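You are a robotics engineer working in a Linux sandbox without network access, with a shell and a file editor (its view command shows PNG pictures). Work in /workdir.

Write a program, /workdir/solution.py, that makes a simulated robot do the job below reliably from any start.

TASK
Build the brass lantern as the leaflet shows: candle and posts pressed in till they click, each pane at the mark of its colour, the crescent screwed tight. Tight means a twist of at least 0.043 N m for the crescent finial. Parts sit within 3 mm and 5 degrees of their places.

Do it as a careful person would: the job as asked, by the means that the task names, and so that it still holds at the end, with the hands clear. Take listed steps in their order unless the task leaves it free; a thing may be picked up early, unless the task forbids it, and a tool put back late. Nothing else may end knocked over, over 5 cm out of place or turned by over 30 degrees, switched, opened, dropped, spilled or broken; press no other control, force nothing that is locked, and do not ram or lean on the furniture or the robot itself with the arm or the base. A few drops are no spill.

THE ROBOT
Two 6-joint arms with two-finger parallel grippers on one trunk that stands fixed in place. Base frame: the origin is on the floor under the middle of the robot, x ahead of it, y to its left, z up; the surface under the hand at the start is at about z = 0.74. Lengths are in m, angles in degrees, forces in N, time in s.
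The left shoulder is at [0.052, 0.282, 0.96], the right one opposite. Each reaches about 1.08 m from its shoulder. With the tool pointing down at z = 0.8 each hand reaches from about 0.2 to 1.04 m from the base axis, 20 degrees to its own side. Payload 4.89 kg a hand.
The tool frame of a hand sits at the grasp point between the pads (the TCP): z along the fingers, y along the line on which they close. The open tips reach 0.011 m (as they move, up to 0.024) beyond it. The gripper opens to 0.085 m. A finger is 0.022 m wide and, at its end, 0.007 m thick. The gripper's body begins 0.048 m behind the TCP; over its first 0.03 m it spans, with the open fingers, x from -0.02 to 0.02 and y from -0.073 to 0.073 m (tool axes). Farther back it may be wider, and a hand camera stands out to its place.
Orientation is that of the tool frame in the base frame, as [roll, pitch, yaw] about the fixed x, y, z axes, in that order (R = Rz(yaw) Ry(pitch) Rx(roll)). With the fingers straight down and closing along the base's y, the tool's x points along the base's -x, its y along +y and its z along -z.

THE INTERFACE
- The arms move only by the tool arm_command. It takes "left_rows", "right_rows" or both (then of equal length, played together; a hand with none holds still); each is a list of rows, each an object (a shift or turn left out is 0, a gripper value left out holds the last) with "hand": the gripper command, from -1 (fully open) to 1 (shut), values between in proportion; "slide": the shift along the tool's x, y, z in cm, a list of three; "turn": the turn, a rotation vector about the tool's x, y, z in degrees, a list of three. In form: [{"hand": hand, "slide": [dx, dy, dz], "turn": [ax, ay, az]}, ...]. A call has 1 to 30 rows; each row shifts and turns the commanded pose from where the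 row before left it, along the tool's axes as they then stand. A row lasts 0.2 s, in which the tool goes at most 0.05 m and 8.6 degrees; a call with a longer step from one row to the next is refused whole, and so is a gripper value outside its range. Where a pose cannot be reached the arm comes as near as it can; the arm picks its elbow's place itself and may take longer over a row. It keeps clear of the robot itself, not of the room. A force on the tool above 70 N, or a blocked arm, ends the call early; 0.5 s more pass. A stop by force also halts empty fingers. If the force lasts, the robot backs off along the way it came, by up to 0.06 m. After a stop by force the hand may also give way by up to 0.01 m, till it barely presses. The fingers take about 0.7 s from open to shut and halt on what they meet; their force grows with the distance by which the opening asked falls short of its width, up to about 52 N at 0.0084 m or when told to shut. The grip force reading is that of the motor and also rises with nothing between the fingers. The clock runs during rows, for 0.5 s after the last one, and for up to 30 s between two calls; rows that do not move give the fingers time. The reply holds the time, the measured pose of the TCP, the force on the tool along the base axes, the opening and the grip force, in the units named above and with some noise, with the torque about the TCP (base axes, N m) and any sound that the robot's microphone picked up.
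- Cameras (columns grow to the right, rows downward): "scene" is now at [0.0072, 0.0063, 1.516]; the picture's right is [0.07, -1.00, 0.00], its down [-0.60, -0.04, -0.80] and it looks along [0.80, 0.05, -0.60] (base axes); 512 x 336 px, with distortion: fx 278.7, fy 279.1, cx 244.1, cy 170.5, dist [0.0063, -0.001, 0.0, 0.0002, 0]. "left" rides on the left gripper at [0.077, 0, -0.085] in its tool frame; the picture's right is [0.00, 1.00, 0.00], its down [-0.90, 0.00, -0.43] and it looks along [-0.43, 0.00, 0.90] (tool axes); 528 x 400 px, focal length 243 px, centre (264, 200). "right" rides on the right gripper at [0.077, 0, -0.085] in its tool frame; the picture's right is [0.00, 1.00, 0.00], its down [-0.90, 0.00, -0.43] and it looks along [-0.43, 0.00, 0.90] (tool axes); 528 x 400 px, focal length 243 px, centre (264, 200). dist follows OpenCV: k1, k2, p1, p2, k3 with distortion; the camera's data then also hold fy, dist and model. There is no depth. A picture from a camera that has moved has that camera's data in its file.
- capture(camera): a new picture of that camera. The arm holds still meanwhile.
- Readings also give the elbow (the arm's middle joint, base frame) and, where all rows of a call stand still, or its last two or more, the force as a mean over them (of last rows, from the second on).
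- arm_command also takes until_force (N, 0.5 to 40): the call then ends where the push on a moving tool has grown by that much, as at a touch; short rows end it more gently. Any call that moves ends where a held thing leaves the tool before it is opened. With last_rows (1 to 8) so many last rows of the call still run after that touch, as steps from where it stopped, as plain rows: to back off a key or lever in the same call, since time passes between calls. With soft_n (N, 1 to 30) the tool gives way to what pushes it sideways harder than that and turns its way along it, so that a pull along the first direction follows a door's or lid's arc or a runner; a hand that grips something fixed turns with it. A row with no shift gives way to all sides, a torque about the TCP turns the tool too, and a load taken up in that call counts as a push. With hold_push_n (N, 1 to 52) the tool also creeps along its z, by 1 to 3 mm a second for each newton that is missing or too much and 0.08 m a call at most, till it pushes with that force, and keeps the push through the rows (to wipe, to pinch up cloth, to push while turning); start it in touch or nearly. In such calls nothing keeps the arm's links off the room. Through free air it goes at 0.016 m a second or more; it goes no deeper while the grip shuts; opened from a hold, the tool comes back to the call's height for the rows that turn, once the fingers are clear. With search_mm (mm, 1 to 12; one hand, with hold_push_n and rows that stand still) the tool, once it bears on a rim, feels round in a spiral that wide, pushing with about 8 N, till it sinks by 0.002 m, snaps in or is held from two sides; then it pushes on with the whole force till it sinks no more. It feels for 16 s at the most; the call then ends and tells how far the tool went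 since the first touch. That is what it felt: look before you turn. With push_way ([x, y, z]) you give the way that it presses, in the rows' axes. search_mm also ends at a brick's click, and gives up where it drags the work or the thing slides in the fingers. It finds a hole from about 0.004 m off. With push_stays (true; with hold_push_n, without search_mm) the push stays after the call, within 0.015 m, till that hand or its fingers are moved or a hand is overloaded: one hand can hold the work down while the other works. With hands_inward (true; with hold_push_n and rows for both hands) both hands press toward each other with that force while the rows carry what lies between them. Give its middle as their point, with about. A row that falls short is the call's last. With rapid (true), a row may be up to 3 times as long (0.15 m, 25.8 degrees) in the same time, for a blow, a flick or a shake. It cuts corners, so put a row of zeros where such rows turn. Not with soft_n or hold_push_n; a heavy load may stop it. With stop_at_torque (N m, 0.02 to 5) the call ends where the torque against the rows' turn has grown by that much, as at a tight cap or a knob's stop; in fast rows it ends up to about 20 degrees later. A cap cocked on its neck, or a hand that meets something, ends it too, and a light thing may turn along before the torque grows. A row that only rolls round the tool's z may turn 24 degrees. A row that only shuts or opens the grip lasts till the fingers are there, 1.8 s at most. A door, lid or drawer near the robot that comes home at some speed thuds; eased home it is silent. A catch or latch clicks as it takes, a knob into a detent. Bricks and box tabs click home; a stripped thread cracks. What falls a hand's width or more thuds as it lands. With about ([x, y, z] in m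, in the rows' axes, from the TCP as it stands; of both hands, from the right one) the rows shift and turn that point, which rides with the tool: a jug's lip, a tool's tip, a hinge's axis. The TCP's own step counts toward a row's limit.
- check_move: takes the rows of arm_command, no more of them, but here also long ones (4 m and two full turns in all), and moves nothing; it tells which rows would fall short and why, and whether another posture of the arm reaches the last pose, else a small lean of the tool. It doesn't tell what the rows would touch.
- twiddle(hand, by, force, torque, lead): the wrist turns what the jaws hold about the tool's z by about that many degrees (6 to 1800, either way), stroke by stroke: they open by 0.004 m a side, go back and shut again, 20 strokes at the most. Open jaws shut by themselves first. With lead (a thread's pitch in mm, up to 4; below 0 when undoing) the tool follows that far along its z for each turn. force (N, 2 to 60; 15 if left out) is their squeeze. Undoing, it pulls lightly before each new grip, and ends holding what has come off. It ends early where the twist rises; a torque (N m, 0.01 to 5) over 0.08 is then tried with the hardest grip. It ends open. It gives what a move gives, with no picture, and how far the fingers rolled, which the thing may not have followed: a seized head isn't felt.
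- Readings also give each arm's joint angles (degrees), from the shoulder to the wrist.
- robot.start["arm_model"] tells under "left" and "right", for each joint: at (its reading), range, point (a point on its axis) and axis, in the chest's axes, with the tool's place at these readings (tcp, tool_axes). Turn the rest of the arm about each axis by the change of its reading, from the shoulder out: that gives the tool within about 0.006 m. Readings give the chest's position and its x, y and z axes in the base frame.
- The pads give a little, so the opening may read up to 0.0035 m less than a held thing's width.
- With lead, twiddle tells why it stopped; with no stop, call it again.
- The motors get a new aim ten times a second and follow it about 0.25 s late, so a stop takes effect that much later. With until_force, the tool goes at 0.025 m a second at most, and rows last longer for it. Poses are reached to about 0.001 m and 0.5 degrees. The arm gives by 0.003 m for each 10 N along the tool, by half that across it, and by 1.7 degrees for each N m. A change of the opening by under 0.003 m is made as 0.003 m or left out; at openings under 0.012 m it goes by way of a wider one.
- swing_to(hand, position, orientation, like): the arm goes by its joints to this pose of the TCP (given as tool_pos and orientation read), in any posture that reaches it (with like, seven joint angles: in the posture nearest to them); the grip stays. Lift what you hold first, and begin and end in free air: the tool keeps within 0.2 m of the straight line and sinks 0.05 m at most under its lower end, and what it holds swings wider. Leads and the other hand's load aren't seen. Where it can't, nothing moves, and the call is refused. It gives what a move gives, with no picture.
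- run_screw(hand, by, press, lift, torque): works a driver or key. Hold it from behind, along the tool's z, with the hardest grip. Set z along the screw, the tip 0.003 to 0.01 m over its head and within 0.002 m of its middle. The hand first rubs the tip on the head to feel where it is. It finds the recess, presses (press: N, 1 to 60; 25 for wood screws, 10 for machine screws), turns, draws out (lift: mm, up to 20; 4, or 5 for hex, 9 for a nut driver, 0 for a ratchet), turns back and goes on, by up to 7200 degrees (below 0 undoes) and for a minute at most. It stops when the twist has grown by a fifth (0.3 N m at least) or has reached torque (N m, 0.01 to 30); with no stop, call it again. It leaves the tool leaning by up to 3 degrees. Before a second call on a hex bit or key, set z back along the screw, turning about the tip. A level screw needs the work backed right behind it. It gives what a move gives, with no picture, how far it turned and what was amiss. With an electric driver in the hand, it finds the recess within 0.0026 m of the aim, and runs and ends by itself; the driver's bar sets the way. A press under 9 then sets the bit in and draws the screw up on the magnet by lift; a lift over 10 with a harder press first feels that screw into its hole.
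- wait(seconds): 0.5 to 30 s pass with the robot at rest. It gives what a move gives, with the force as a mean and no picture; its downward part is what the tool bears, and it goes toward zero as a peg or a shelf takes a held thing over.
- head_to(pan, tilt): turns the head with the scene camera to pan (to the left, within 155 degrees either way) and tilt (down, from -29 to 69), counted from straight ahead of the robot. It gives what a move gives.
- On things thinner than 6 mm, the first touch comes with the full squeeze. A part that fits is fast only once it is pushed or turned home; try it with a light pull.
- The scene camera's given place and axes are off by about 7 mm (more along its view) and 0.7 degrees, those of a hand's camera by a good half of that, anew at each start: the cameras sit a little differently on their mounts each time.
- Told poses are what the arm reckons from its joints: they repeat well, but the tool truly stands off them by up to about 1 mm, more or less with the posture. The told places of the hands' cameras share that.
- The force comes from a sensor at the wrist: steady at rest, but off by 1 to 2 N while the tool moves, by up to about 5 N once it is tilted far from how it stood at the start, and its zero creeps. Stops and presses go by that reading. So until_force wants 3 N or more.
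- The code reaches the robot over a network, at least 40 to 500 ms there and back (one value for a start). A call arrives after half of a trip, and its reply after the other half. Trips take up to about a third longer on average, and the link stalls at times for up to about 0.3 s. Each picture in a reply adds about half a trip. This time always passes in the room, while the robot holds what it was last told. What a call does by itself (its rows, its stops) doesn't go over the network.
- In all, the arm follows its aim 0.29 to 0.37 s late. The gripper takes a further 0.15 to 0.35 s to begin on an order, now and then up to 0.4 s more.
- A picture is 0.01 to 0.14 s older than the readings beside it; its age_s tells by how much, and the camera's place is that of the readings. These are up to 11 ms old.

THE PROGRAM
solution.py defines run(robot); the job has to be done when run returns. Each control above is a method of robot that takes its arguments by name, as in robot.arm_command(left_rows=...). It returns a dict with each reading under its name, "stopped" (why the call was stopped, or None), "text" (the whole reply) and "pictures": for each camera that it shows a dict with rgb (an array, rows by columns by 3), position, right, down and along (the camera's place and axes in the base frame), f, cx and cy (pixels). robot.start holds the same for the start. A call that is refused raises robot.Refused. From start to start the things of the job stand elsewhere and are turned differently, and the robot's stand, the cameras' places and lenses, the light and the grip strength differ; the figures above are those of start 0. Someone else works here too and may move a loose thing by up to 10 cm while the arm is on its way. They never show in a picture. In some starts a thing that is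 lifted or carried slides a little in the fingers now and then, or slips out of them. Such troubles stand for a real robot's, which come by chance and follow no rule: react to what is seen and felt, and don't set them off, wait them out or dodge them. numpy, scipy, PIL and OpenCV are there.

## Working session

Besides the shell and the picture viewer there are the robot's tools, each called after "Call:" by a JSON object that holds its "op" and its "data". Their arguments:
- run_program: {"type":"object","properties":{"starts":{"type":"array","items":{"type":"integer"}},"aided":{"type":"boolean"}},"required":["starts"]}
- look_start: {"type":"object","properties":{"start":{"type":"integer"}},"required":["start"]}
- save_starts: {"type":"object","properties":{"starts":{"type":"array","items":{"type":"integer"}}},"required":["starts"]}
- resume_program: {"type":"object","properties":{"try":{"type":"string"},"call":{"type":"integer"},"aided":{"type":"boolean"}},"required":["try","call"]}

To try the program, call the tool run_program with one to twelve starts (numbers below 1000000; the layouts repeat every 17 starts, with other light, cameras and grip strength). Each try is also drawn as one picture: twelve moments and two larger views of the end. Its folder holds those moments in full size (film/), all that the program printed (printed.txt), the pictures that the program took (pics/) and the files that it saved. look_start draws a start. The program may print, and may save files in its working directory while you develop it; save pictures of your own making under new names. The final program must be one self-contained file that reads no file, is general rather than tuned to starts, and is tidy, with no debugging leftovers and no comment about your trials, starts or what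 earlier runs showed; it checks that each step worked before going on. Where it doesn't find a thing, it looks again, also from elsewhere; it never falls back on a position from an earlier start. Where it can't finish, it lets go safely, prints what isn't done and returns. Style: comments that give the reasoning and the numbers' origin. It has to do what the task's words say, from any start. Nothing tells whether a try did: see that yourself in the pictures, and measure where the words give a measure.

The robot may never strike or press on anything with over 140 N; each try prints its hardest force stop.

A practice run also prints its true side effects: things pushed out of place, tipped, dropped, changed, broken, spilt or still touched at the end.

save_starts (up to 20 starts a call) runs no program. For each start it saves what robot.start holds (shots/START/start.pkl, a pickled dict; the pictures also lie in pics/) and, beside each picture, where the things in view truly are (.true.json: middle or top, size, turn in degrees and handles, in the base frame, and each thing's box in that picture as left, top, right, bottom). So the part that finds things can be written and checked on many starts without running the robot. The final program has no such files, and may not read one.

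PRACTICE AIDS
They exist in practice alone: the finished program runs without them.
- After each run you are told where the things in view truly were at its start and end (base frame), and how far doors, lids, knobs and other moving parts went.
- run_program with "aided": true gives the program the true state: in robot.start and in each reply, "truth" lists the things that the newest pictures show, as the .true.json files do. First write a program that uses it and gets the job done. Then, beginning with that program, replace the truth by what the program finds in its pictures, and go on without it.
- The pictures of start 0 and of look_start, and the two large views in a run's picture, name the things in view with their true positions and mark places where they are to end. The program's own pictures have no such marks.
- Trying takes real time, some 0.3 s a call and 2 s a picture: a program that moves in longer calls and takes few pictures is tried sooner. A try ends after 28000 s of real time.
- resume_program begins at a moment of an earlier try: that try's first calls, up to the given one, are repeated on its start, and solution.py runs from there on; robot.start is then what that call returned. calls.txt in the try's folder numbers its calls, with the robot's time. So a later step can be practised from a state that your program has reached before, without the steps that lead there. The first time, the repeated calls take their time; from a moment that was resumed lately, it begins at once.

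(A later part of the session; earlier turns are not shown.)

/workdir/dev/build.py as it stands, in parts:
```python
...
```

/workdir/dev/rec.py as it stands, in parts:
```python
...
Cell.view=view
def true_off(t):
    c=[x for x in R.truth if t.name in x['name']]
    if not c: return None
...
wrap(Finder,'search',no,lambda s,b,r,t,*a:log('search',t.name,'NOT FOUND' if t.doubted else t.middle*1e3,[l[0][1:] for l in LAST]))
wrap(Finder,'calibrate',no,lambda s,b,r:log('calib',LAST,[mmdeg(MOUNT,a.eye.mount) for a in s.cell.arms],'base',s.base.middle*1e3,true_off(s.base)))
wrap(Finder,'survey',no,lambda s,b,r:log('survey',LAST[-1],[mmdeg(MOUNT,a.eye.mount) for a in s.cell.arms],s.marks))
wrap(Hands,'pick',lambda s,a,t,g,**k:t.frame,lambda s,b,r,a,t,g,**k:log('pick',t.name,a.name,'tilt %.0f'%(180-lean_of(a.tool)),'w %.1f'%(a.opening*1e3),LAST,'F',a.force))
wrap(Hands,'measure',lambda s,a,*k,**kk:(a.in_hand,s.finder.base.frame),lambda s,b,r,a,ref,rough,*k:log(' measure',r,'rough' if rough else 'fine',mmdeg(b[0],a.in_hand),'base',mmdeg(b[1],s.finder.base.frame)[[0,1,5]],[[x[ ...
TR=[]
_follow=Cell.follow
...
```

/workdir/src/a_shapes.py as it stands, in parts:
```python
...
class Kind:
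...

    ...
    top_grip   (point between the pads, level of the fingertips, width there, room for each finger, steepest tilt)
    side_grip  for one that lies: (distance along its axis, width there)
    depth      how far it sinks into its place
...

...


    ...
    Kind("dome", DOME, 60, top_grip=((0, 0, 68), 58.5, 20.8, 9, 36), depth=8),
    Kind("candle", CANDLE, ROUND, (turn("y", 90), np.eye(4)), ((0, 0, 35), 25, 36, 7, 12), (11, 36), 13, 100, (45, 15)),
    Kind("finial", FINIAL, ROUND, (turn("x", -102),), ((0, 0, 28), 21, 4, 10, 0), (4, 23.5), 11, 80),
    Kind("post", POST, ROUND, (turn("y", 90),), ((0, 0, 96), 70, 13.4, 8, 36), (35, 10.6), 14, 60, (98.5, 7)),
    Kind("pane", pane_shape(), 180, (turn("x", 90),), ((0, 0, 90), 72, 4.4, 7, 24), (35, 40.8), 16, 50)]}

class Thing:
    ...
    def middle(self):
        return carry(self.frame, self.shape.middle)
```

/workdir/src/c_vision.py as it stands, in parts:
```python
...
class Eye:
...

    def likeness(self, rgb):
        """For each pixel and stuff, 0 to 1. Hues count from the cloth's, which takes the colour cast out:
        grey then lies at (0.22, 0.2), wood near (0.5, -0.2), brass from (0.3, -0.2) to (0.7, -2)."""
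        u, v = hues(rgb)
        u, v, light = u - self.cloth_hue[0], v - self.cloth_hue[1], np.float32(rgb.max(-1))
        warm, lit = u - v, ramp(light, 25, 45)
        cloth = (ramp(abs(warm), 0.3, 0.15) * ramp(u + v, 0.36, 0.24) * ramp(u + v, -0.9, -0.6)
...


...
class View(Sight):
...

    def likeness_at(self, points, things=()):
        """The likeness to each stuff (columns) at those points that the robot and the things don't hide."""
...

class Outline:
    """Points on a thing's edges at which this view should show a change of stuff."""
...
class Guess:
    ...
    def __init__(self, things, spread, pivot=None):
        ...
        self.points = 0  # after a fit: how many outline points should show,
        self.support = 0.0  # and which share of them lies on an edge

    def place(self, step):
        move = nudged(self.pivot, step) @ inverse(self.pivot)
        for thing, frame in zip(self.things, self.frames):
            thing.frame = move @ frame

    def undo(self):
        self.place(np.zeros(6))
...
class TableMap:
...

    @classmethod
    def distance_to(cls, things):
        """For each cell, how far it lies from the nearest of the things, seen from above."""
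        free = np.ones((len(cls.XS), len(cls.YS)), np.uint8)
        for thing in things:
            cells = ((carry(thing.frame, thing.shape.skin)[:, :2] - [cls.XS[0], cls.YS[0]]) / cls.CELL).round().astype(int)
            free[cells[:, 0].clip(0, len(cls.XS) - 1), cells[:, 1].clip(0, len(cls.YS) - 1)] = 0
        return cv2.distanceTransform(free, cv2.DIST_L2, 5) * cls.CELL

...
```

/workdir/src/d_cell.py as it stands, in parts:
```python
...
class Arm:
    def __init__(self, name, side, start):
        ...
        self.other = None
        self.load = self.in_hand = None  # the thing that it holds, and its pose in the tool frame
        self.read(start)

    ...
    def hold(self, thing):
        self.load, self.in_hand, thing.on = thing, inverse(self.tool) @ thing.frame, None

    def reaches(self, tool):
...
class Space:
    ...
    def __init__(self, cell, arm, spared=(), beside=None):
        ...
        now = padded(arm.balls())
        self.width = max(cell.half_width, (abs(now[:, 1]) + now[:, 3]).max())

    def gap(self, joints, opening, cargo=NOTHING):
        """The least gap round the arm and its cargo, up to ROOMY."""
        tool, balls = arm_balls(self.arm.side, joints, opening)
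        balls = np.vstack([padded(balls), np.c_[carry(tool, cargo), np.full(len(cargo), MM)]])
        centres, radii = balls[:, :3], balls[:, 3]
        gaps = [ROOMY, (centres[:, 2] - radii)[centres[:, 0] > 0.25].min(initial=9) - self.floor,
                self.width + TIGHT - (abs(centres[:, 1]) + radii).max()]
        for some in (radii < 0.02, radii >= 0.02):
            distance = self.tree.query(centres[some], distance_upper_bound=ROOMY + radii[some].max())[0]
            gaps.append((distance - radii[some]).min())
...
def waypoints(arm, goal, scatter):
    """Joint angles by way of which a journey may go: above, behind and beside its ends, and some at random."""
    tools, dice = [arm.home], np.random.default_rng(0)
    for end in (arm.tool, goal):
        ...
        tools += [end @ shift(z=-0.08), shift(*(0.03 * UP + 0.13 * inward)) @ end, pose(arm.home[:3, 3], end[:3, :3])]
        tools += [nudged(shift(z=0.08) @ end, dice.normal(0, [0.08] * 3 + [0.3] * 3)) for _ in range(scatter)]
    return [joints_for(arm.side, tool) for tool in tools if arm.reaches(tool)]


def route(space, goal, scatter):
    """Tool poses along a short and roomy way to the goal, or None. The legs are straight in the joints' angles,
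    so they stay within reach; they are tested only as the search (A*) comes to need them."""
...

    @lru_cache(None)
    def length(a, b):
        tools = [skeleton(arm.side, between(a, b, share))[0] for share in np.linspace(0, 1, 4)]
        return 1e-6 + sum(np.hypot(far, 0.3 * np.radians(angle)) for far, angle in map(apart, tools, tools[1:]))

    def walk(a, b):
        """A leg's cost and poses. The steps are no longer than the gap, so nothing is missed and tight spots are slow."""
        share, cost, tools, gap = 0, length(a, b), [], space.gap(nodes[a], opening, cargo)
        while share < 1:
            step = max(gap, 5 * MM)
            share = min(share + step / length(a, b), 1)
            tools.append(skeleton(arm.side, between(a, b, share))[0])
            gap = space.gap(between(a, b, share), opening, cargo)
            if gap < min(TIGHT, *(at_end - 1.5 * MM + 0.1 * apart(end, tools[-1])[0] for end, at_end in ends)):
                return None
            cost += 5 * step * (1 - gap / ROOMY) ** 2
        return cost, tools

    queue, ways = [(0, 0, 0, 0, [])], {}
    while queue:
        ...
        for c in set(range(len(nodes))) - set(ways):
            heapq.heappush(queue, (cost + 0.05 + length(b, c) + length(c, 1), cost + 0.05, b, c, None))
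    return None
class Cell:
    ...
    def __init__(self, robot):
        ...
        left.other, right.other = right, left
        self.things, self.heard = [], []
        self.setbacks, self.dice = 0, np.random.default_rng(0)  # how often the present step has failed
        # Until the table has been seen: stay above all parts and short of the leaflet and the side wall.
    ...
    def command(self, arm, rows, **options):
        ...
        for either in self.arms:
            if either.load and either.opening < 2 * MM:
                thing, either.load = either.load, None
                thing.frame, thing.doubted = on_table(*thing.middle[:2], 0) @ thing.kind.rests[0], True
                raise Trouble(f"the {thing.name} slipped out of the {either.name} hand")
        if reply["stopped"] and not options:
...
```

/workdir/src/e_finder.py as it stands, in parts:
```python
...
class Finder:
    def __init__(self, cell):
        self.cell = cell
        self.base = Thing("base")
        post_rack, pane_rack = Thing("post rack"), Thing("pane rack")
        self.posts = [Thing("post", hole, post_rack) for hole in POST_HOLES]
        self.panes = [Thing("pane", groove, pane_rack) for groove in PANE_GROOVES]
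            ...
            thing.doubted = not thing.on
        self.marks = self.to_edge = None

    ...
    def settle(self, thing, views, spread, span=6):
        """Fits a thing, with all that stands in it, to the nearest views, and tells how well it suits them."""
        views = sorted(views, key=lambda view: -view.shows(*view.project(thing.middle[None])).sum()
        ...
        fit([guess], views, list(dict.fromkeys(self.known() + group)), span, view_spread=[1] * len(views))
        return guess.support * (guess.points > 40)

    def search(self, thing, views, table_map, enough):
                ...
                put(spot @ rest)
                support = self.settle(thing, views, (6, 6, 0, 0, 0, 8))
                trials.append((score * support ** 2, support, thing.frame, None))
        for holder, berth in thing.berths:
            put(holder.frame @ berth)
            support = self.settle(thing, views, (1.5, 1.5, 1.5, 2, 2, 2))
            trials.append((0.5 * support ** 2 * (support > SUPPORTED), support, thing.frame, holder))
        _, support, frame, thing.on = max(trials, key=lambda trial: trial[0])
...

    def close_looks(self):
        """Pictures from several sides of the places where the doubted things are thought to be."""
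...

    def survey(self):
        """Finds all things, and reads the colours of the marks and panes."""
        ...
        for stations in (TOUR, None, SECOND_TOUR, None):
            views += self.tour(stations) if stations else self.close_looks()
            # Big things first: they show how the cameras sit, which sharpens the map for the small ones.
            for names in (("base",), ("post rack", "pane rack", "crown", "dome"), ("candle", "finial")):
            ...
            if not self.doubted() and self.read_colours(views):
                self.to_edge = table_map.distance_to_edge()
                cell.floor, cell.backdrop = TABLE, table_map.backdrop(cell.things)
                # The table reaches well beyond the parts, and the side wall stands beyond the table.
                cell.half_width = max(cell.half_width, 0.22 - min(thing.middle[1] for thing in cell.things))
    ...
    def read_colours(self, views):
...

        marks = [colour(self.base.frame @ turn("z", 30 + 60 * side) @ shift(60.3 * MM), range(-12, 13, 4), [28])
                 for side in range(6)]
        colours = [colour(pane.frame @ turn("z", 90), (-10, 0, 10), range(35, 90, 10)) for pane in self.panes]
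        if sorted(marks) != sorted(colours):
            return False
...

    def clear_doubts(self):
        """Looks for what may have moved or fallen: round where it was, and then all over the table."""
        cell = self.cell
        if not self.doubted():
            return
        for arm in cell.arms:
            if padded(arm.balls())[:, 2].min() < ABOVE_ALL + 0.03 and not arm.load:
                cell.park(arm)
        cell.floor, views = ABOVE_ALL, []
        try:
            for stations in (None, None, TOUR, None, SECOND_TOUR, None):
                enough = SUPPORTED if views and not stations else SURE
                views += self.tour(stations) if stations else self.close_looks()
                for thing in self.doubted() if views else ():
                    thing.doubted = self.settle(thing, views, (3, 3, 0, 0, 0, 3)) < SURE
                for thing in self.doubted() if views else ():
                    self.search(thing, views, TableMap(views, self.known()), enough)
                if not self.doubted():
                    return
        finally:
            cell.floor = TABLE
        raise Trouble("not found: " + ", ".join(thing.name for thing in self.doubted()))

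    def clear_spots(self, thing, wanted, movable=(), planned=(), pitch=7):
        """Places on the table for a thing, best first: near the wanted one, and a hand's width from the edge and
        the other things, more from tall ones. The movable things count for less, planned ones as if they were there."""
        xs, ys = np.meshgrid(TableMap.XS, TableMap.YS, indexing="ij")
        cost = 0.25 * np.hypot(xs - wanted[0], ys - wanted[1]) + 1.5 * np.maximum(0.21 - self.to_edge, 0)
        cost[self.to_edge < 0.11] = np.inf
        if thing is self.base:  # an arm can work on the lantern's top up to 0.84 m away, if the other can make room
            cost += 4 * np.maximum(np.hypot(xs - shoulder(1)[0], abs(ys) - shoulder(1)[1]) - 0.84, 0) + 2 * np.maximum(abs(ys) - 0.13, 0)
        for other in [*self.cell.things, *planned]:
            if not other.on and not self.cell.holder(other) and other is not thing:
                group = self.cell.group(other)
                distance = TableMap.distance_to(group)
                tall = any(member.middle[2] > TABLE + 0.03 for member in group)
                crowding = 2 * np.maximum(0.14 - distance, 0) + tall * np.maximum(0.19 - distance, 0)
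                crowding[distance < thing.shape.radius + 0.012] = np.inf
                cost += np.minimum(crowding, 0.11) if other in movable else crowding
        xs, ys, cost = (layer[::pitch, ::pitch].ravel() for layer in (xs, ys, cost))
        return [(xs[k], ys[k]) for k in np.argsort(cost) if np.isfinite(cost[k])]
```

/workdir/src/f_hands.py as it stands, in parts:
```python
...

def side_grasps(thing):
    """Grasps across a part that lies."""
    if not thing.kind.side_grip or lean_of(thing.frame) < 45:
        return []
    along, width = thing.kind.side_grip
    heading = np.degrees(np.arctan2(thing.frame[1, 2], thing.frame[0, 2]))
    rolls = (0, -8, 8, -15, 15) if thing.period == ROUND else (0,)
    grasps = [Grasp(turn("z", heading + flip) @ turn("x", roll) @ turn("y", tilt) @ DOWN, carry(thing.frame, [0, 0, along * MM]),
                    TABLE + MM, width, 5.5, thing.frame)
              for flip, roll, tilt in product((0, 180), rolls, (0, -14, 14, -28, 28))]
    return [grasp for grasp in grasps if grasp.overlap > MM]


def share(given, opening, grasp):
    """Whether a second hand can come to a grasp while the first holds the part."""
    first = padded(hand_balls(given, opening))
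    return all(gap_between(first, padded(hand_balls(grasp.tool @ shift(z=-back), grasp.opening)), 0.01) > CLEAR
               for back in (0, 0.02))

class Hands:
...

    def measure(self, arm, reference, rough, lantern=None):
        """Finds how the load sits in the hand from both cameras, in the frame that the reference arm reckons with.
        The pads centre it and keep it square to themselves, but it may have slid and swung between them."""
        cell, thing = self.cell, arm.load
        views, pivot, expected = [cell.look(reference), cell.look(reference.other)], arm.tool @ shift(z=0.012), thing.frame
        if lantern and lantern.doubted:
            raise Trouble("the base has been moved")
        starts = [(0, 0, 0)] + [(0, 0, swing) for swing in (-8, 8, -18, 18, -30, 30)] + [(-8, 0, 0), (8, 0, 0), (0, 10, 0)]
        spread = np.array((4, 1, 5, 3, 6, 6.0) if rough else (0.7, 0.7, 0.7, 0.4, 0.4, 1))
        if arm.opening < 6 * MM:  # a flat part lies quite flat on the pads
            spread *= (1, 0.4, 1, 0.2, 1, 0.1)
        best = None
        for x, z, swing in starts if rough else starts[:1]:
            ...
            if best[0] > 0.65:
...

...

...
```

View /workdir/view/a.png

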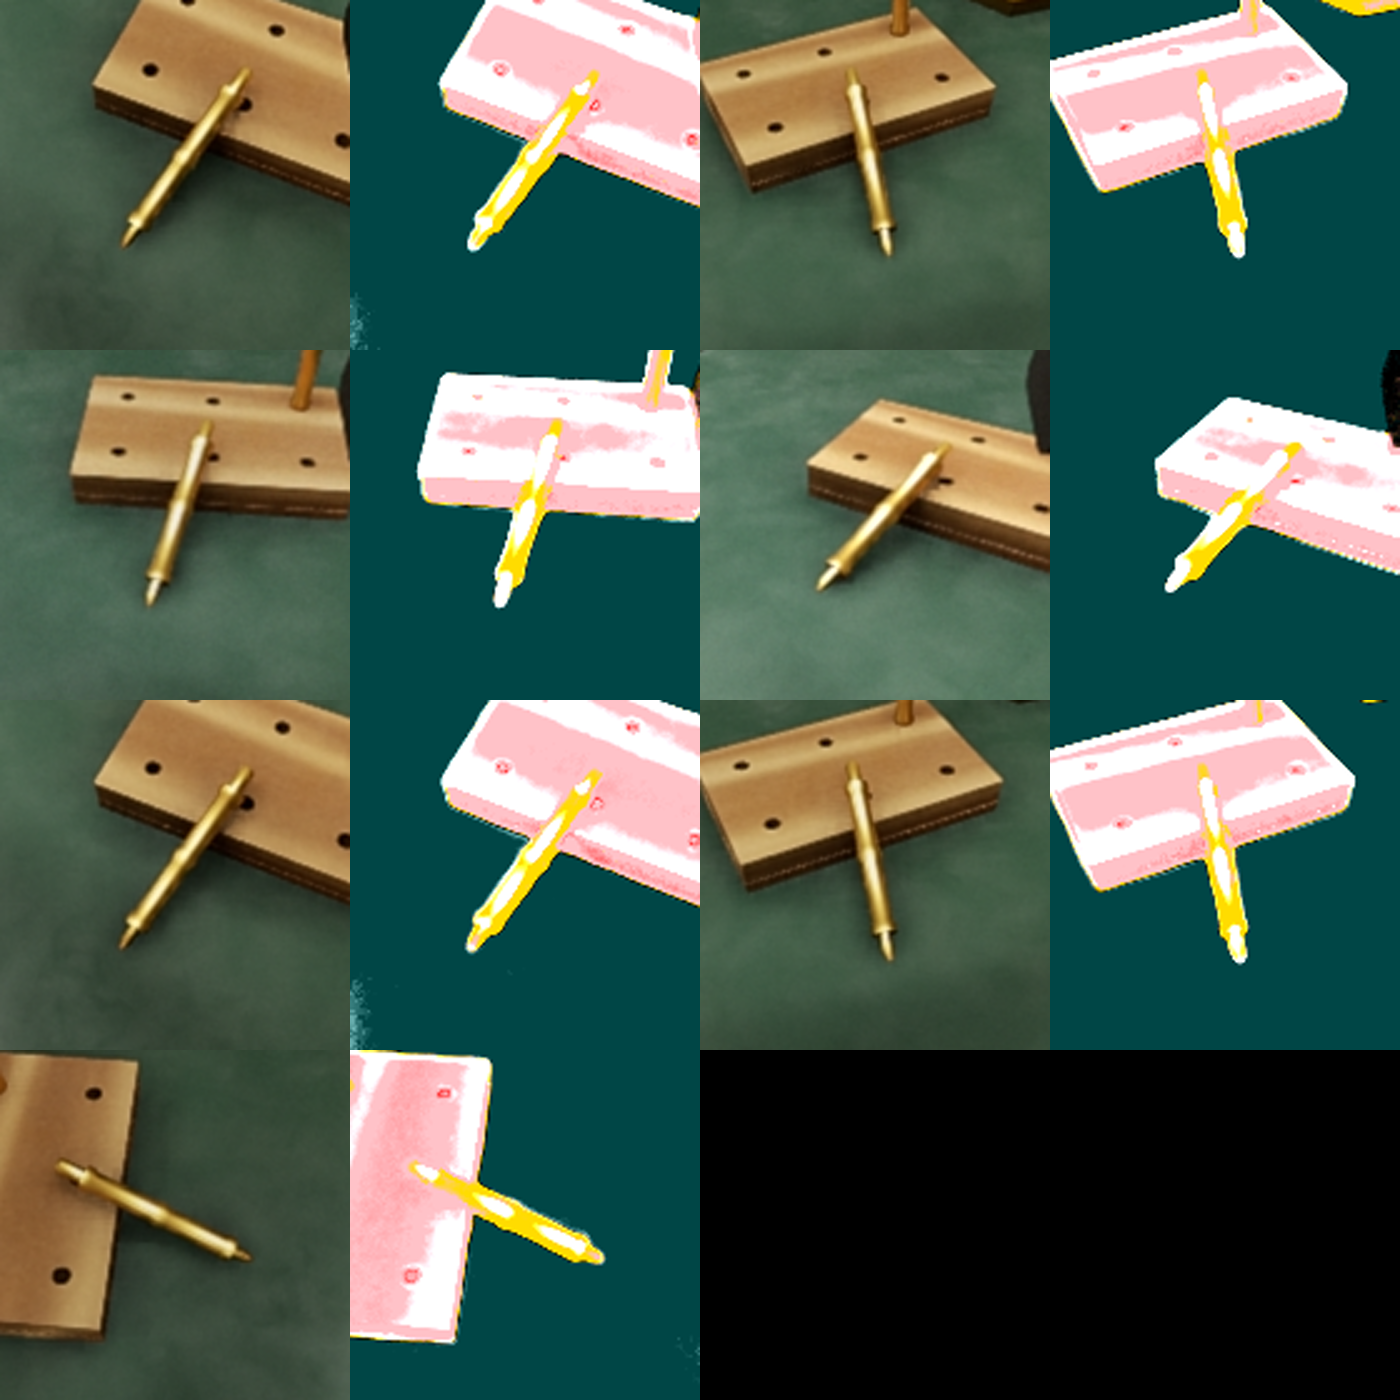

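```bash
cd /workdir && cp -r src dev/src_v2 && cat dev/ed.py && cat > dev/p1.py <<'E'
import sys; sys.path.insert(0,'dev')
from ed import Ed
with Ed('src/c_vision.py') as e:
    e.rep('''    def likeness(self, rgb):
        """For each pixel and stuff, 0 to 1. Hues count from the cloth's, which takes the colour cast out:
        grey then lies at (0.22, 0.2), wood near (0.5, -0.2), brass from (0.3, -0.2) to (0.7, -2)."""
        u, v = hues(rgb)
        u, v, light = u - self.cloth_hue[0], v - self.cloth_hue[1], np.float32(rgb.max(-1))
''','''    def true_hues(self, rgb):
        """Hues counted from the cloth's, which takes the colour cast out: grey then lies at (0.22, 0.2),
        wood near (0.5, -0.2), brass from (0.3, -0.2) to (0.7, -2)."""
        u, v = hues(rgb)
        return u - self.cloth_hue[0], v - self.cloth_hue[1]

    def likeness(self, rgb):
        """For each stuff and pixel, 0 to 1."""
        (u, v), light = self.true_hues(rgb), np.float32(rgb.max(-1))
''')
    e.between('    def likeness_at(self','class Outline:','''    def rgb_at(self, points, things=()):
        """The colours at those points that the robot and the things don't hide."""
        pixels, depth = self.project(points)
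        seen = self.shows(pixels, depth) & (self.cast(things, pixels)[0] > depth - 6 * MM) & (depth < 0.55)
        index = pixels[seen].round().astype(int)
        return self.rgb[index[:, 1], index[:, 0]]

    def belies(self, thing):
        """Whether bare cloth shows where the thing should be."""
        cloth = self.eye.likeness(self.rgb_at(carry(thing.frame, thing.shape.core)))[CLOTH]
        return len(cloth) > 0.5 * len(thing.shape.core) and cloth.mean() > 0.45


''')
    e.rep('''        self.support = 0.0  # and which share of them lies on an edge

''','''        self.support = 0.0  # and which share of them lies on an edge

    @property
    def merit(self):
        """For choosing between fits to the same views. A quarter of the points find some edge by chance."""
        return self.points * (self.support - 0.25)

''')
open('src/c_vision.py','a').write('''

def leaning_poses(thing, views, known):
    """A few poses, at any slant, in which a thing fills what shows its colours and isn't a known thing.
    They are drawn at random round the likeliest points in space, and the best are bred in ever finer steps."""
    signs, dice, core = [], np.random.default_rng(0), thing.shape.core
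    for view in views:
        like = view.eye.likeness(view.rgb)
        telling = view.uncovered([other for other in known if WOOD not in other.shape.stuffs]) * np.isinf(view.robot_depth)
        signs.append((like[thing.shape.stuffs].max(0) - like[CLOTH] - 0.6 * like[WOOD]) * telling)

    def sign_at(points):
        total = np.zeros(points.shape[:2])
        for view, sign in zip(views, signs):
            pixels, depth = view.project(points)
            total += sample(sign, pixels) * (depth > 0.05) * (depth < 0.55)
        return np.where(points[..., 2] > TABLE - 2 * MM, total, -len(views))

    xs, ys = TableMap.XS[::2], TableMap.YS[::2]
    space = np.stack(np.broadcast_arrays(xs[:, None, None], ys[:, None], TABLE + np.arange(0.003, 0.13, 0.006)), -1)
    space = space.reshape(len(xs), -1, 3)
    seeds = space.reshape(-1, 3)[np.argsort(-sign_at(space), None)[:150]]
    probes, turns = dice.choice(core, 60), Rotation.random(20000, dice)
    places = dice.choice(seeds, len(turns)) - turns.apply(dice.choice(core, len(turns)) - thing.shape.middle)
    for step in (6, 4, 3, 2, 1.5, 1):
        points = places[:, None] + (probes - thing.shape.middle) @ turns.as_matrix().transpose(0, 2, 1)
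        best = np.argsort(-sign_at(points).mean(1))[:200]
        finds = [pose(places[k], turns[k].as_matrix()) @ shift(*-thing.shape.middle) for k in best]
        parents = np.repeat(best, 20)
        places = places[parents] + dice.normal(0, step * MM, (len(parents), 3))
        turns = Rotation.from_rotvec(dice.normal(0, step * MM / thing.shape.radius, (len(parents), 3))) * turns[parents]
    poses = []
    while finds and len(poses) < 4:
        poses.append(finds[0])
        filled = cKDTree(carry(finds[0], core))
        finds = [find for find in finds if filled.query(carry(find, probes))[0].max() > 0.012]
    return poses
''')
E
python dev/p1.py; grep -n "likeness_at" src/*.py
```

```text
class Ed:
    def __init__(s,p): s.p='/workdir/'+p; s.s=open(s.p).read()
    def __enter__(s): return s
    def __exit__(s,t,*a):
        if t is None: open(s.p,'w').write(s.s)
    def rep(s,a,b,cnt=1):
        assert s.s.count(a)==cnt,(a,s.s.count(a)); s.s=s.s.replace(a,b)
    def between(s,a,b,new):
        i=s.s.index(a); j=s.s.index(b,i) if b else len(s.s); s.s=s.s[:i]+new+s.s[j:]
src/e_finder.py:127:            like = np.vstack([view.likeness_at(points, self.cell.things) for view in views])
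```

```bash
cd /workdir && cat > dev/p2.py <<'E'
import sys; sys.path.insert(0,'dev')
from ed import Ed
with Ed('src/c_vision.py') as e:
    e.rep('like[thing.shape.stuffs].max(0)','like[np.unique(thing.shape.stuffs)].max(0)')
with Ed('src/a_shapes.py') as e:
    e.rep('    side_grip  for one that lies: (distance along its axis, width there)','    side_grip  for one that lies: (distances along its axis, the best first; width there)')
    e.rep('(11, 36), 13','([11], 36), 13'); e.rep('(4, 23.5), 11','([4], 23.5), 11')
    e.rep('(35, 10.6), 14','([35, 56, 78, 18, 95], 12.7), 14'); e.rep('(35, 40.8), 16','([35, 55, 15, 75, 92], 40.8), 16')
    e.rep('''        return carry(self.frame, self.shape.middle)''','''        return carry(self.frame, self.shape.middle)

    def laid(self, up=UP):
        """The pose in which it would rest on the table, with that side on top which now faces a direction."""
        spins = range(0, 360, 5 if self.period == ROUND else self.period)
        tops = [(self.frame @ turn("z", spin))[:3, :3] @ rest[2, :3] for rest, spin in product(self.kind.rests, spins)]
        top = max(tops, key=lambda top: top @ up)
        heading = np.degrees(np.arctan2(top[1], top[0]))
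        tip = turn("z", heading) @ turn("y", -np.degrees(np.arccos(np.clip(top[2], -1, 1)))) @ turn("z", -heading)
        return shift(*self.middle[:2], TABLE) @ resting(self.shape, tip @ self.frame)''')
with Ed('src/d_cell.py') as e:
    e.rep('''        self.load = self.in_hand = None  # the thing that it holds, and its pose in the tool frame
''','''        self.load = None  # the thing that it holds
        self.gripped = self.in_hand = None  # the load's pose in the tool frame: at the grip, and as last measured
''')
    e.rep('''        self.load, self.in_hand, thing.on = thing, inverse(self.tool) @ thing.frame, None
''','''        self.load, thing.on = thing, None
        self.gripped = self.in_hand = inverse(self.tool) @ thing.frame
''')
    e.rep('''        self.width = max(cell.half_width, (abs(now[:, 1]) + now[:, 3]).max())
''','''        self.width = max(cell.half_width, (abs(now[:, 1]) + now[:, 3]).max())
        if arm.load:  # a post that topples reaches 0.11 m, and may roll on
            self.hazards = 2 * ramp(TableMap.distance_to(things), 0.11, 0) + 2 * ramp(cell.to_edge, 0.2, 0.05)

    def risk(self, tool):
        """How badly a slip could end here: hardly at all low over open cloth, worse high up or near things or the edge."""
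        if not self.arm.load:
            return 0
        corners = carry(tool @ self.arm.in_hand, self.arm.load.shape.corners)
        return self.hazards[TableMap.cells(corners.mean(0))] + (corners[:, 2].min() - TABLE) / 0.1
''')
    e.rep('''for _ in range(scatter)]
''','''for _ in range(scatter)]
    for share, radius in ((0, 0.08), (0, 0.17), (0.5, 0.15), (0.5, 0.28), (1, 0.1), (1, 0.2)) if arm.load else ():
        tool = nudged(arm.tool, share * step_between(arm.tool, goal))
        drop = carry(tool, arm.cargo())[:, 2].min() - TABLE - ROOMY
        tools += [shift(*carry(turn("z", heading), [radius, 0, -drop])) @ tool for heading in range(0, 360, 45)]
''')
    e.rep('''above, behind and beside its ends, and some at random."""''','''above, behind and beside its ends, and some at random.
    With a load there are low ones too, in rings round the ends and the middle."""''')
    e.rep('''"""Tool poses along a short and roomy way to the goal''','''"""Tool poses along a short, roomy and safe way to the goal''')
    e.between('''    @lru_cache(None)
    def length(a, b):''','''            share = min(''','''    @lru_cache(None)
    def span(a, b):
        """A leg's length, and the same weighted with the risk."""
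        tools = [skeleton(arm.side, between(a, b, share))[0] for share in np.linspace(0, 1, 9 if arm.load else 4)]
        steps = [np.hypot(far, 0.3 * np.radians(angle)) + 1e-6 for far, angle in map(apart, tools, tools[1:])]
        return sum(steps), sum(step * (1 + space.risk(tool)) for step, tool in zip(steps, tools[1:]))

    def length(a, b):
        return span(min(a, b), max(a, b))[0]

    def price(a, b):
        return span(min(a, b), max(a, b))[1]

    def walk(a, b):
        """A leg's cost and poses. The steps are no longer than the gap, so nothing is missed and tight spots are slow."""
        share, cost, tools, gap = 0, price(a, b), [], space.gap(nodes[a], opening, cargo)
        while share < 1:
            step = np.clip(gap, 5 * MM, 0.025 if arm.load else ROOMY)
''')
    e.rep('(cost + 0.05 + length(b, c) + length(c, 1), cost','(cost + 0.05 + price(b, c) + length(c, 1), cost')
    e.rep('''        self.things, self.heard = [], []
''','''        self.things, self.heard, self.to_edge = [], [], None
''')
    e.rep('''            if either.load and either.opening < 2 * MM:
                thing, either.load = either.load, None
                thing.frame, thing.doubted = on_table(*thing.middle[:2], 0) @ thing.kind.rests[0], True
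''','''            if either.load and (either.opening < 2 * MM or either is arm and "left the tool" in (reply["stopped"] or "")):
                thing, either.load = either.load, None
                thing.frame = shift(*thing.middle[:2], TABLE) @ resting(thing.shape, thing.frame)
                thing.doubted = True
''')
with Ed('src/c_vision.py') as e:
    e.rep('''    @classmethod
    def distance_to(cls, things):''','''    @classmethod
    def cells(cls, points):
        """The indices of the cells nearest to some points."""
        return tuple(((points[..., k] - axis[0]) / cls.CELL).round().astype(int).clip(0, len(axis) - 1)
                     for k, axis in enumerate((cls.XS, cls.YS)))

    @classmethod
    def distance_to(cls, things):''')
    e.between('''            cells = ((carry(thing.frame, thing.shape.skin)[:, :2]''','''        return cv2.distanceTransform(free''','''            free[cls.cells(carry(thing.frame, thing.shape.skin))] = 0
''')
with Ed('src/e_finder.py') as e:
    e.rep('self.marks = self.to_edge = None','self.marks = None')
    e.rep('''        self.base = Thing("base")
        post_rack, pane_rack = Thing("post rack"), Thing("pane rack")
''','''        self.base, post_rack, pane_rack = Thing("base"), Thing("post rack"), Thing("pane rack")
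''')
    e.rep('''to the nearest views, and tells how well it suits them."""''','''to the nearest views, and gives the fitted guess."""''')
    e.rep('''        return guess.support * (guess.points > 40)
''','''        guess.support *= guess.points > 40
        return guess
''')
    e.rep('(6, 6, 0, 0, 0, 8))\n','(6, 6, 0, 0, 0, 8)).support\n'); e.rep('(1.5, 1.5, 1.5, 2, 2, 2))\n','(1.5, 1.5, 1.5, 2, 2, 2)).support\n')
    e.between('    def close_looks(self):','    def survey(self):','''    def looks_round(self, thing, distance=0.33):
        """Pictures from several sides of the place where a thing is thought to be, by the nearer hand if it can."""
        views, point = [], thing.middle
        for arm in sorted(self.cell.arms, key=lambda arm: arm.side * point[1]):
            if len(views) < 3:
                views += self.views_from(arm, [(point, *slant, distance) for slant in ((-35, 0), (15, 15), (75, 0), (40, 25))])
        return views

''')
    e.rep('''            views += self.tour(stations) if stations else self.close_looks()
            # Big''','''            unclear = self.doubted() or [self.base, self.panes[0].on]
            views += self.tour(stations) if stations else [view for thing in unclear for view in self.looks_round(thing)]
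            # Big''')
    e.rep('''                self.to_edge = table_map.distance_to_edge()
                cell.floor, cell.backdrop = TABLE, table_map.backdrop(cell.things)
''','''                cell.floor, cell.backdrop, cell.to_edge = TABLE, table_map.backdrop(cell.things), table_map.distance_to_edge()
''')
    e.between('''            like = np.vstack([view.likeness_at''','''        marks = [''','''            u, v = np.hstack([view.eye.true_hues(view.rgb_at(points, self.cell.things)) for view in views])
            # With wood showing through it, blue glass comes as far as (0.6, 0.3); red begins at (1.2, -0.3).
            return 0 if len(u) < 15 else RED if np.median(u) > 0.9 else BLUE if np.median(v) > -0.2 else GREEN

''')
    e.rep('if sorted(marks) != sorted(colours):','if sorted(marks) != sorted(colours) or not all(marks):')
    e.between('    def clear_doubts(self):','    def clear_spots(','''    def clear_doubts(self):
        for thing in self.cell.things:
            if thing.doubted:
                try:
                    self.find_again(thing)
                finally:
                    self.cell.floor = TABLE

    def find_again(self, thing):
        """Looks for a thing that may have moved or fallen: round where it was, and then all over the table."""
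        cell, foot, views = self.cell, thing.frame[:3, 3], []
        for arm in cell.arms:
            if padded(arm.balls())[:, 2].min() < ABOVE_ALL + 0.03 and not arm.load:
                cell.park(arm)
        for stations in (None, None, TOUR, None, SECOND_TOUR, None):
            cell.floor = ABOVE_ALL
            views += self.tour(stations) if stations else self.looks_round(thing)
            if not views:
                continue
            if apart(thing.frame, thing.laid())[1] < 1 or thing.on:
                thing.doubted = self.settle(thing, views, (3, 3, 0, 0, 0, 3)).support < SURE + 0.1
            if thing.doubted:
                self.search(thing, views, TableMap(views, self.known()), SUPPORTED)
                if thing.kind.depth and not thing.on:  # one of the small parts
                    self.choose(thing, [thing.frame] + leaning_poses(thing, views, self.known()), views, foot)
            if thing.kind.depth and not thing.on and not self.doubted():
                # Only from close by does a post's pin look other than its spike.
                cell.floor = TABLE
                near = self.looks_round(thing, 0.17)
                self.choose(thing, [thing.frame], near if len(near) > 1 else near + views, foot)
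                views += near
            if not thing.doubted:
                return
        raise Trouble(f"the {thing.name} can't be found")

    def choose(self, thing, frames, views, foot):
        """Leaves a loose part in the best fit from some poses, each tried both ways round. A pane looks the same
        both ways; it will have toppled away from where its foot came down."""
        flip, trials = shift(*thing.shape.middle) @ turn("y", 180) @ shift(*-thing.shape.middle), []
        for frame in frames:
            for thing.frame in (frame, frame @ flip):
                guess = self.settle(thing, views, (4, 4, 4, 8, 8, 8))
                likelier = np.linalg.norm(thing.frame[:2, 3] - foot[:2]) < np.linalg.norm(thing.middle[:2] - foot[:2])
                trials.append((guess.merit * (1.06 if likelier else 1), guess.support, thing.frame))
        _, support, thing.frame = max(trials, key=lambda trial: trial[0])
        thing.doubted, laid = support < SUPPORTED, thing.laid()
        if abs(carry(laid, thing.shape.corners) - carry(thing.frame, thing.shape.corners)).max() < 3 * MM:
            thing.frame = laid

''')
    e.rep('self.to_edge','self.cell.to_edge',2)
with Ed('src/f_hands.py') as e:
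    e.between('def side_grasps(thing):','def share(','''def side_grasps(thing):
    """Grasps across a part that lies or leans: deep ones, and shallow ones for when it lies on something."""
    if not thing.kind.side_grip or lean_of(thing.frame) < 15:
        return []
    (alongs, width), axis, grasps = thing.kind.side_grip, thing.frame[:3, 2], []
    across = np.cross(UP, axis) if thing.period == ROUND else thing.frame[:3, 0]
    across = across / np.linalg.norm(across) * np.sign(np.cross(axis, across)[2])
    lying = pose(axes=np.c_[axis, across, np.cross(axis, across)])
    rolls = (0, -8, 8, -15, 15, -28, 28) if thing.period == ROUND else (0,)
    for along, flip, roll, tilt in product(alongs, (0, 180), rolls, range(-56, 57, 14)):
        axes, point = lying @ turn("z", flip) @ turn("x", roll) @ turn("y", tilt) @ DOWN, carry(thing.frame, [0, 0, along * MM])
        for level in {max(TABLE + MM, point[2] - depth * MM) for depth in (18, 9, 3.5)} if lean_of(axes) > 140 else ():
            grasps.append(Grasp(axes, point, level, width, 5.5, thing.frame))
            grasps[-1].cost += 0.3 * alongs.index(along) - 20 * grasps[-1].overlap
    return [grasp for grasp in grasps if grasp.overlap > MM]


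''')
    e.between('    def measure(self','    def meeting(','''    def measure(self, arm, reference, rough, lantern=None):
        """Finds how the load sits in the hand from both cameras, in the frame that the reference arm reckons with,
        and tells whether it was made out. The pads centre it and keep it square to themselves. Most often it is
        still as it was gripped; else it has slid, which it can do only downward, or has swung between the pads."""
        cell, thing = self.cell, arm.load
        views, pivot = [cell.look(reference), cell.look(reference.other)], arm.tool @ shift(z=0.012)
        if lantern and lantern.doubted:
            raise Trouble("the base has been moved")
        expected, trials = arm.tool @ (arm.gripped if rough else arm.in_hand), []
        starts = [(0, 0, (1, 1, 0.7, 3, 4, 6) if rough else (0.7, 0.7, 0.7, 0.4, 0.4, 1))]
        if rough:
            starts += [(slide, 0, (2, 1, 3, 3, 6, 6)) for slide in (5, 12, 19)]
            starts += [(0, swing, (3, 1, 3, 3, 6, 6)) for swing in (-10, 10, -20, 20, -32, 32)]
        flat = (1, 0.4, 1, 0.2, 1, 0.1) if arm.opening < 6 * MM else 1  # a flat part lies quite flat on the pads
        for slide, swing, spread in starts:
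            thing.frame = shift(z=-slide * MM) @ pivot @ turn("y", swing) @ inverse(pivot) @ expected
            guess = Guess([thing], np.multiply(spread, flat), pivot)
            others = [Guess(cell.group(lantern), (2, 2, 0, 0, 0, 1))] if lantern else []
            fit([guess] + others, views, cell.things, 8 if rough else 4, view_spread=[0.1, 1.2])
            rise = (thing.frame @ inverse(expected) @ pivot)[2, 3] - pivot[2, 3]
            odds = 1 if not trials else 0.97 if rise < -MM else 0.8
            trials.append((odds * guess.merit, guess.points > 25 and guess.support < SUPPORTED - 0.1, thing.frame))
        _, belied, frame = max(trials, key=lambda trial: trial[0])
        thing.frame = expected if belied else frame
        arm.in_hand = inverse(arm.tool) @ thing.frame
        return not belied

''')
    e.between('''    def set_down(self''','''            down = place''','''    def set_down(self, arm, spots, places=()):
        """Sets the load in the first of the places (poses) or else spots that is in reach, so that it won't topple."""
        cell, thing = self.cell, arm.load
        space, weight, opening = Space(cell, arm), 12 if thing.name == "base" else 0, arm.opening + 0.011
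        laid = thing.laid(-arm.tool[:3, 2])
        balls = hand_balls(laid @ inverse(arm.in_hand), arm.opening)
        proud = max(TABLE - (balls[:, 2] - balls[:, 3]).min(), 0)  # by how much the fingertips would meet the table first
        for place in [*places, *(shift(*(spot - thing.middle[:2]), proud) @ laid for spot in spots if proud < 0.02)]:
            rise = 0.012 + max(carry(place, thing.shape.corners)[:, 2].min() - TABLE, 0) * 2.5  # over a rack's top
''')
with Ed('src/g_job.py') as e:
    e.rep('''        if not hands.measure(arm, arm, True, self.base):
''','''        if not hands.measure(arm, arm, True, self.base) and cell.setbacks < 3:  # in the end the touch has to tell
''')
    e.between('''            # An unclicked part stands''','''        push = arm.force - rest
''','''            # Heights are known to about 2 mm, an unclicked part stands 1.5 mm high, and the rims are 8 to 16 mm up.
            # A click takes up to 45 N; on a rim 8 N are enough to know.
            down = height < (5.5 if clicks else 3) * MM and push[2] > 2
            if (clicked or push[2] > 48 if clicks else down) or height < -0.01 or push[2] > 8 and not down:
                break
            sideways = np.clip(GIVE_ACROSS * push[:2], -MM, MM) * (abs(push[:2]) > 1)
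            sink = 2.5 if push[2] < 1 else 1.8 if clicks and down else 1
            cell.follow(arm, [shift(*sideways, -sink * MM) @ arm.tool], settle=True)
''')
E
python dev/p2.py && sed -n '/def set_down/,$p' src/f_hands.py
```

```text
    def set_down(self, arm, spots, places=()):
        """Sets the load in the first of the places (poses) or else spots that is in reach, so that it won't topple."""
        cell, thing = self.cell, arm.load
        space, weight, opening = Space(cell, arm), 12 if thing.name == "base" else 0, arm.opening + 0.011
        laid = thing.laid(-arm.tool[:3, 2])
        balls = hand_balls(laid @ inverse(arm.in_hand), arm.opening)
        proud = max(TABLE - (balls[:, 2] - balls[:, 3]).min(), 0)  # by how much the fingertips would meet the table first
        for place in [*places, *(shift(*(spot - thing.middle[:2]), proud) @ laid for spot in spots if proud < 0.02)]:
            rise = 0.012 + max(carry(place, thing.shape.corners)[:, 2].min() - TABLE, 0) * 2.5  # over a rack's top
            down = place @ inverse(arm.in_hand)
            above = shift(z=rise) @ down
            if space.gap_at([above], opening, arm.cargo()) > TIGHT and space.gap_at([down @ BACKED], opening) > 0:
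                # Low and straight if that is clear, so that a slip does no harm.
                way = line(arm.tool, above, 0.01)
                if Space(cell, arm, beside=arm.other.balls()).gap_at(way, arm.opening, arm.cargo()) > TIGHT - 2 * MM:
                    cell.glide(arm, above, 0.02)
                else:
                    cell.travel(arm, above)
                cell.glide(arm, shift(z=-0.004 - weight * GIVE_ALONG) @ down, 0.0015, until_force=TOUCH + weight / 2)
                self.let_go(arm, opening)
                thing.frame = place
                return
        raise Trouble(f"there is no place to set the {thing.name} down")
```

```bash
cd /workdir && cat > dev/p3.py <<'E'
import sys; sys.path.insert(0,'dev')
from ed import Ed
with Ed('src/a_shapes.py') as e:
    e.rep('''        top = max(tops, key=lambda top: top @ up)
''','''        top = max(tops + [self.frame[:3, 2]], key=lambda top: top @ up)
''')
    e.rep('"""The pose in which it would rest on the table, with','"""The pose in which it would lie or stand on the table, with')
with Ed('src/e_finder.py') as e:
    e.rep('''            cell.floor = ABOVE_ALL
            views += self.tour''','''            cell.floor, enough = ABOVE_ALL, SUPPORTED if views and not stations else SURE
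            views += self.tour''')
    e.rep('''            if apart(thing.frame, thing.laid())[1] < 1 or thing.on:
                thing.doubted = self.settle(thing, views, (3, 3, 0, 0, 0, 3)).support < SURE + 0.1
''','''            thing.doubted = self.settle(thing, views, (3, 3, 0, 0, 0, 3)).support < SURE + 0.1
''')
    e.rep('TableMap(views, self.known()), SUPPORTED)\n                if thing.kind','TableMap(views, self.known()), enough)\n                if thing.kind')
with Ed('dev/rec.py') as e:
    e.rep("def true_off(t):\n    c=[x for x in R.truth if t.name in x['name']]","def true_off(t):\n    c=[x for x in R.truth if t.name in x['name'] and ('rack' in x['name'])==('rack' in t.name)]")
    e.rep("wrap(Finder,'calibrate'","wrap(Finder,'choose',no,lambda s,b,r,t,*a:log('choose',t.name,'NOT FOUND' if t.doubted else '',t.middle*1e3,'axis',t.frame[:3,2].round(2).tolist(),[l[0][1:] for l in LAST],'truth',true_off(t)))\nwrap(Finder,'calibrate'")
    e.rep("[[x[1:] for x in l] for l in LAST]))\nTR","' '.join('%d/%.2f'%l[0][1:] for l in LAST),LAST[-1][1:],'truth',true_off(a.load)))\nTR")
E
python dev/p3.py; cat > dev/drop.py <<'E'
# ---- dev only: lets each listed part go once at a random point of its way
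DROP={'post':1,'pane':1}; STOP_AFTER='panes'
DICE=None; SEEN=set(); _go=Cell.go
def go(self,arm,goal,scatter=0):
    global DICE
    if DICE is None: DICE=np.random.default_rng(int(abs(R.start['left_tool_pos'][0]*1e4+R.start['pictures']['left']['rgb'].sum())))
    t=arm.load
    if t and id(t) not in SEEN and t.name in DROP and len(t.berths)>(t.name in('post','pane')):
        way=route(Space(self,arm,beside=arm.other.balls()),goal,scatter)
        if way:
            SEEN.add(id(t))
            if DICE.random()<DROP[t.name]:
                s=np.cumsum([apart(a,b)[0] for a,b in zip([arm.tool]+way,way)]); k=int(np.searchsorted(s,DICE.random()*s[-1]))
                rows,last=[],arm.tool
                for tool in way[:k+3]:
                    for ahead in line(last,tool,ROW_SLIDE):
                        step,last=step_between(last,ahead),ahead; rows.append({"slide":(100*step[:3]).tolist(),"turn":np.degrees(step[3:]).tolist()})
                rows[max(len(rows)-4,0)].update(jaw_row(arm.opening+.008))
                log('DROP',t.name,'at %d of %d (%.2f of %.2f m)'%(k,len(way),s[k],s[-1]),(way[k]@arm.in_hand)[:3,3]*1e3)
                arm.load=None; self.command(arm,rows+[{}]*2); arm.load=t; self.jaws(arm,0); log('DROP failed')
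    return _go(self,arm,goal,scatter)
Cell.go=go
_add=Job.add
def add(self,thing,seat):
    try: _add(self,thing,seat)
    except Trouble as e:
        print('FAILED',thing.name,e); arm=self.cell.holder(thing)
        if arm: arm.load=None; self.cell.jaws(arm,.085)
        if thing.doubted: self.cell.things.remove(thing)
Job.add=add
E
cd dev; export OMP_NUM_THREADS=1 OPENBLAS_NUM_THREADS=1; (time python fake.py 2) 2>&1 | tail -15 & (time python fake.py 8) 2>&1 | tail -15; wait
```

```text
Done: posts.
Trying again: no hand can bring the pane to its place.
Trying again: no hand can bring the pane to its place.
Trying again: no hand can bring the pane to its place.
Trying again: no hand can bring the pane to its place.
Trying again: no hand can bring the pane to its place.
Trying again: no hand can bring the pane to its place.
Trying again: no hand can bring the pane to its place.
Giving up: no hand can bring the pane to its place. Not done: panes, crown, dome, crescent.
clock 636 calls 251 pics 97 unseated: ['crown', 'dome', 'finial', 'pane', 'pane', 'pane'] base [0.702 0.077]
cpu 137

real	2m18.212s
user	2m12.381s
sys	0m3.379s
== layout 8
Done: base.
Done: candle.
Done: posts.
Done: panes.
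Done: crown.
Done: dome.
Done: crescent.
clock 1094 calls 445 pics 141 unseated: [] base [0.681 0.014]
cpu 229

real	3m50.417s
user	3m42.129s
sys	0m5.168s
```

```bash
cd /workdir/dev && cat > t27.py <<'E'
from fake import *
r=Fake(int(sys.argv[1])); job=Job(r)
try: job.build()
except Trouble as e: print(e)
job.cell.robot=None
for a in job.cell.arms: pass
pickle.dump(job,open('job.pkl','wb'))
E
python t27.py 2 | tail -3; cat > t28.py <<'E'
from fake import *
np.set_printoptions(precision=3,suppress=True,linewidth=200)
job=pickle.load(open('job.pkl','rb')); c=job.cell; print(c.half_width)
for t in c.things: print(t.name,t.middle,round(yaw_of(t.frame)),t.on and t.on.name,len(t.berths))
t=[p for p in job.finder.panes if len(p.berths)==2 and not p.home][0]; seat=t.berths[1][1]; print(t.middle,(job.base.frame@seat)[:3,3])
for arm,g in job.hands.picks(t,top_grasps(t.kind)):
    sp=Space(c,arm,spared=[t]); print(arm.name,round(lean_of(g.tool)),[(round(sp.gap_at([T,T@shift(z=-.02),T@BACKED],.0184),4),joints_for(arm.side,T).round()) for T in [job.base.frame@seat@turn('z',a)@g.tool for a in(0,180)]])
for arm in c.arms:
    sp=Space(c,arm,spared=[t])
    for g in top_grasps(t.kind): T=t.frame@g.tool; print(arm.name,round(lean_of(g.tool)),round(sp.gap_at([T,T@BACKED],.0184),4),joints_for(arm.side,T).round())
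E
python t28.py
```

```text
Trying again: no hand can bring the pane to its place.
Trying again: no hand can bring the pane to its place.
no hand can bring the pane to its place
0.59
base [0.702 0.077 0.754] 7 None 0
post rack [0.882 0.319 0.752] 100 None 0
pane rack [ 0.929 -0.264  0.753] 98 None 0
crown [1.017 0.137 0.747] 33 None 0
dome [ 1.004 -0.039  0.781] 22 None 0
candle [0.702 0.077 0.784] -83 base 1
finial [ 0.676 -0.087  0.749] 15 None 0
post [0.725 0.13  0.811] 97 base 2
post [0.76  0.084 0.811] 97 base 2
post [0.667 0.124 0.811] 67 base 2
post [0.737 0.03  0.811] 97 base 2
post [0.644 0.07  0.811] 67 base 2
post [0.679 0.024 0.811] 67 base 2
pane [ 0.97  -0.324  0.798] 98 pane rack 1
pane [ 0.961 -0.26   0.798] 98 pane rack 1
pane [ 0.952 -0.195  0.798] 98 pane rack 2
pane [0.697 0.127 0.802] 6 base 2
pane [0.656 0.097 0.802] 67 base 2
pane [0.742 0.107 0.802] 126 base 2
[ 0.952 -0.195  0.798] [0.748 0.057 0.752]
left 156 -1 [ 32.  83.   0.  67. 108. 132.]
left 168 -1 [ 30.  82.   0.  75. 100. 128.]
left 180 -1 [ 27.  83.   0.  83.  90. 125.]
left 168 -1 [ 25.  83.   0.  90.  80. 123.]
left 156 -1 [ 23.  85.   0.  97.  69. 123.]
left 156 -1 [ 23.  85.   0.  97.  69. -57.]
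left 168 -1 [ 25.  83.   0.  90.  80. -57.]
left 180 -1 [ 27.  83.   0.  83.  90. -55.]
left 168 -1 [ 30.  82.   0.  75. 100. -52.]
left 156 -1 [ 32.  83.   0.  67. 108. -48.]
right 156 -1 [ -1.  76.  12.  84.  66. -99.]
right 168 -1 [  2.  78.   7.  84.  78. -95.]
right 180 -1 [  6.  81.   0.  81.  90. -92.]
right 168 -1 [  9.  81.   0.  81. 102. -89.]
right 156 -1 [ 12.  82.   0.  80. 114. -85.]
right 156 -1 [ 12.  82.   0.  80. 114.  95.]
right 168 -1 [  9.  81.   0.  81. 102.  91.]
right 180 -1 [ 6. 81.  0. 81. 90. 88.]
right 168 -1 [ 2. 78.  7. 84. 78. 85.]
right 156 -1 [-1. 76. 12. 84. 66. 81.]
```

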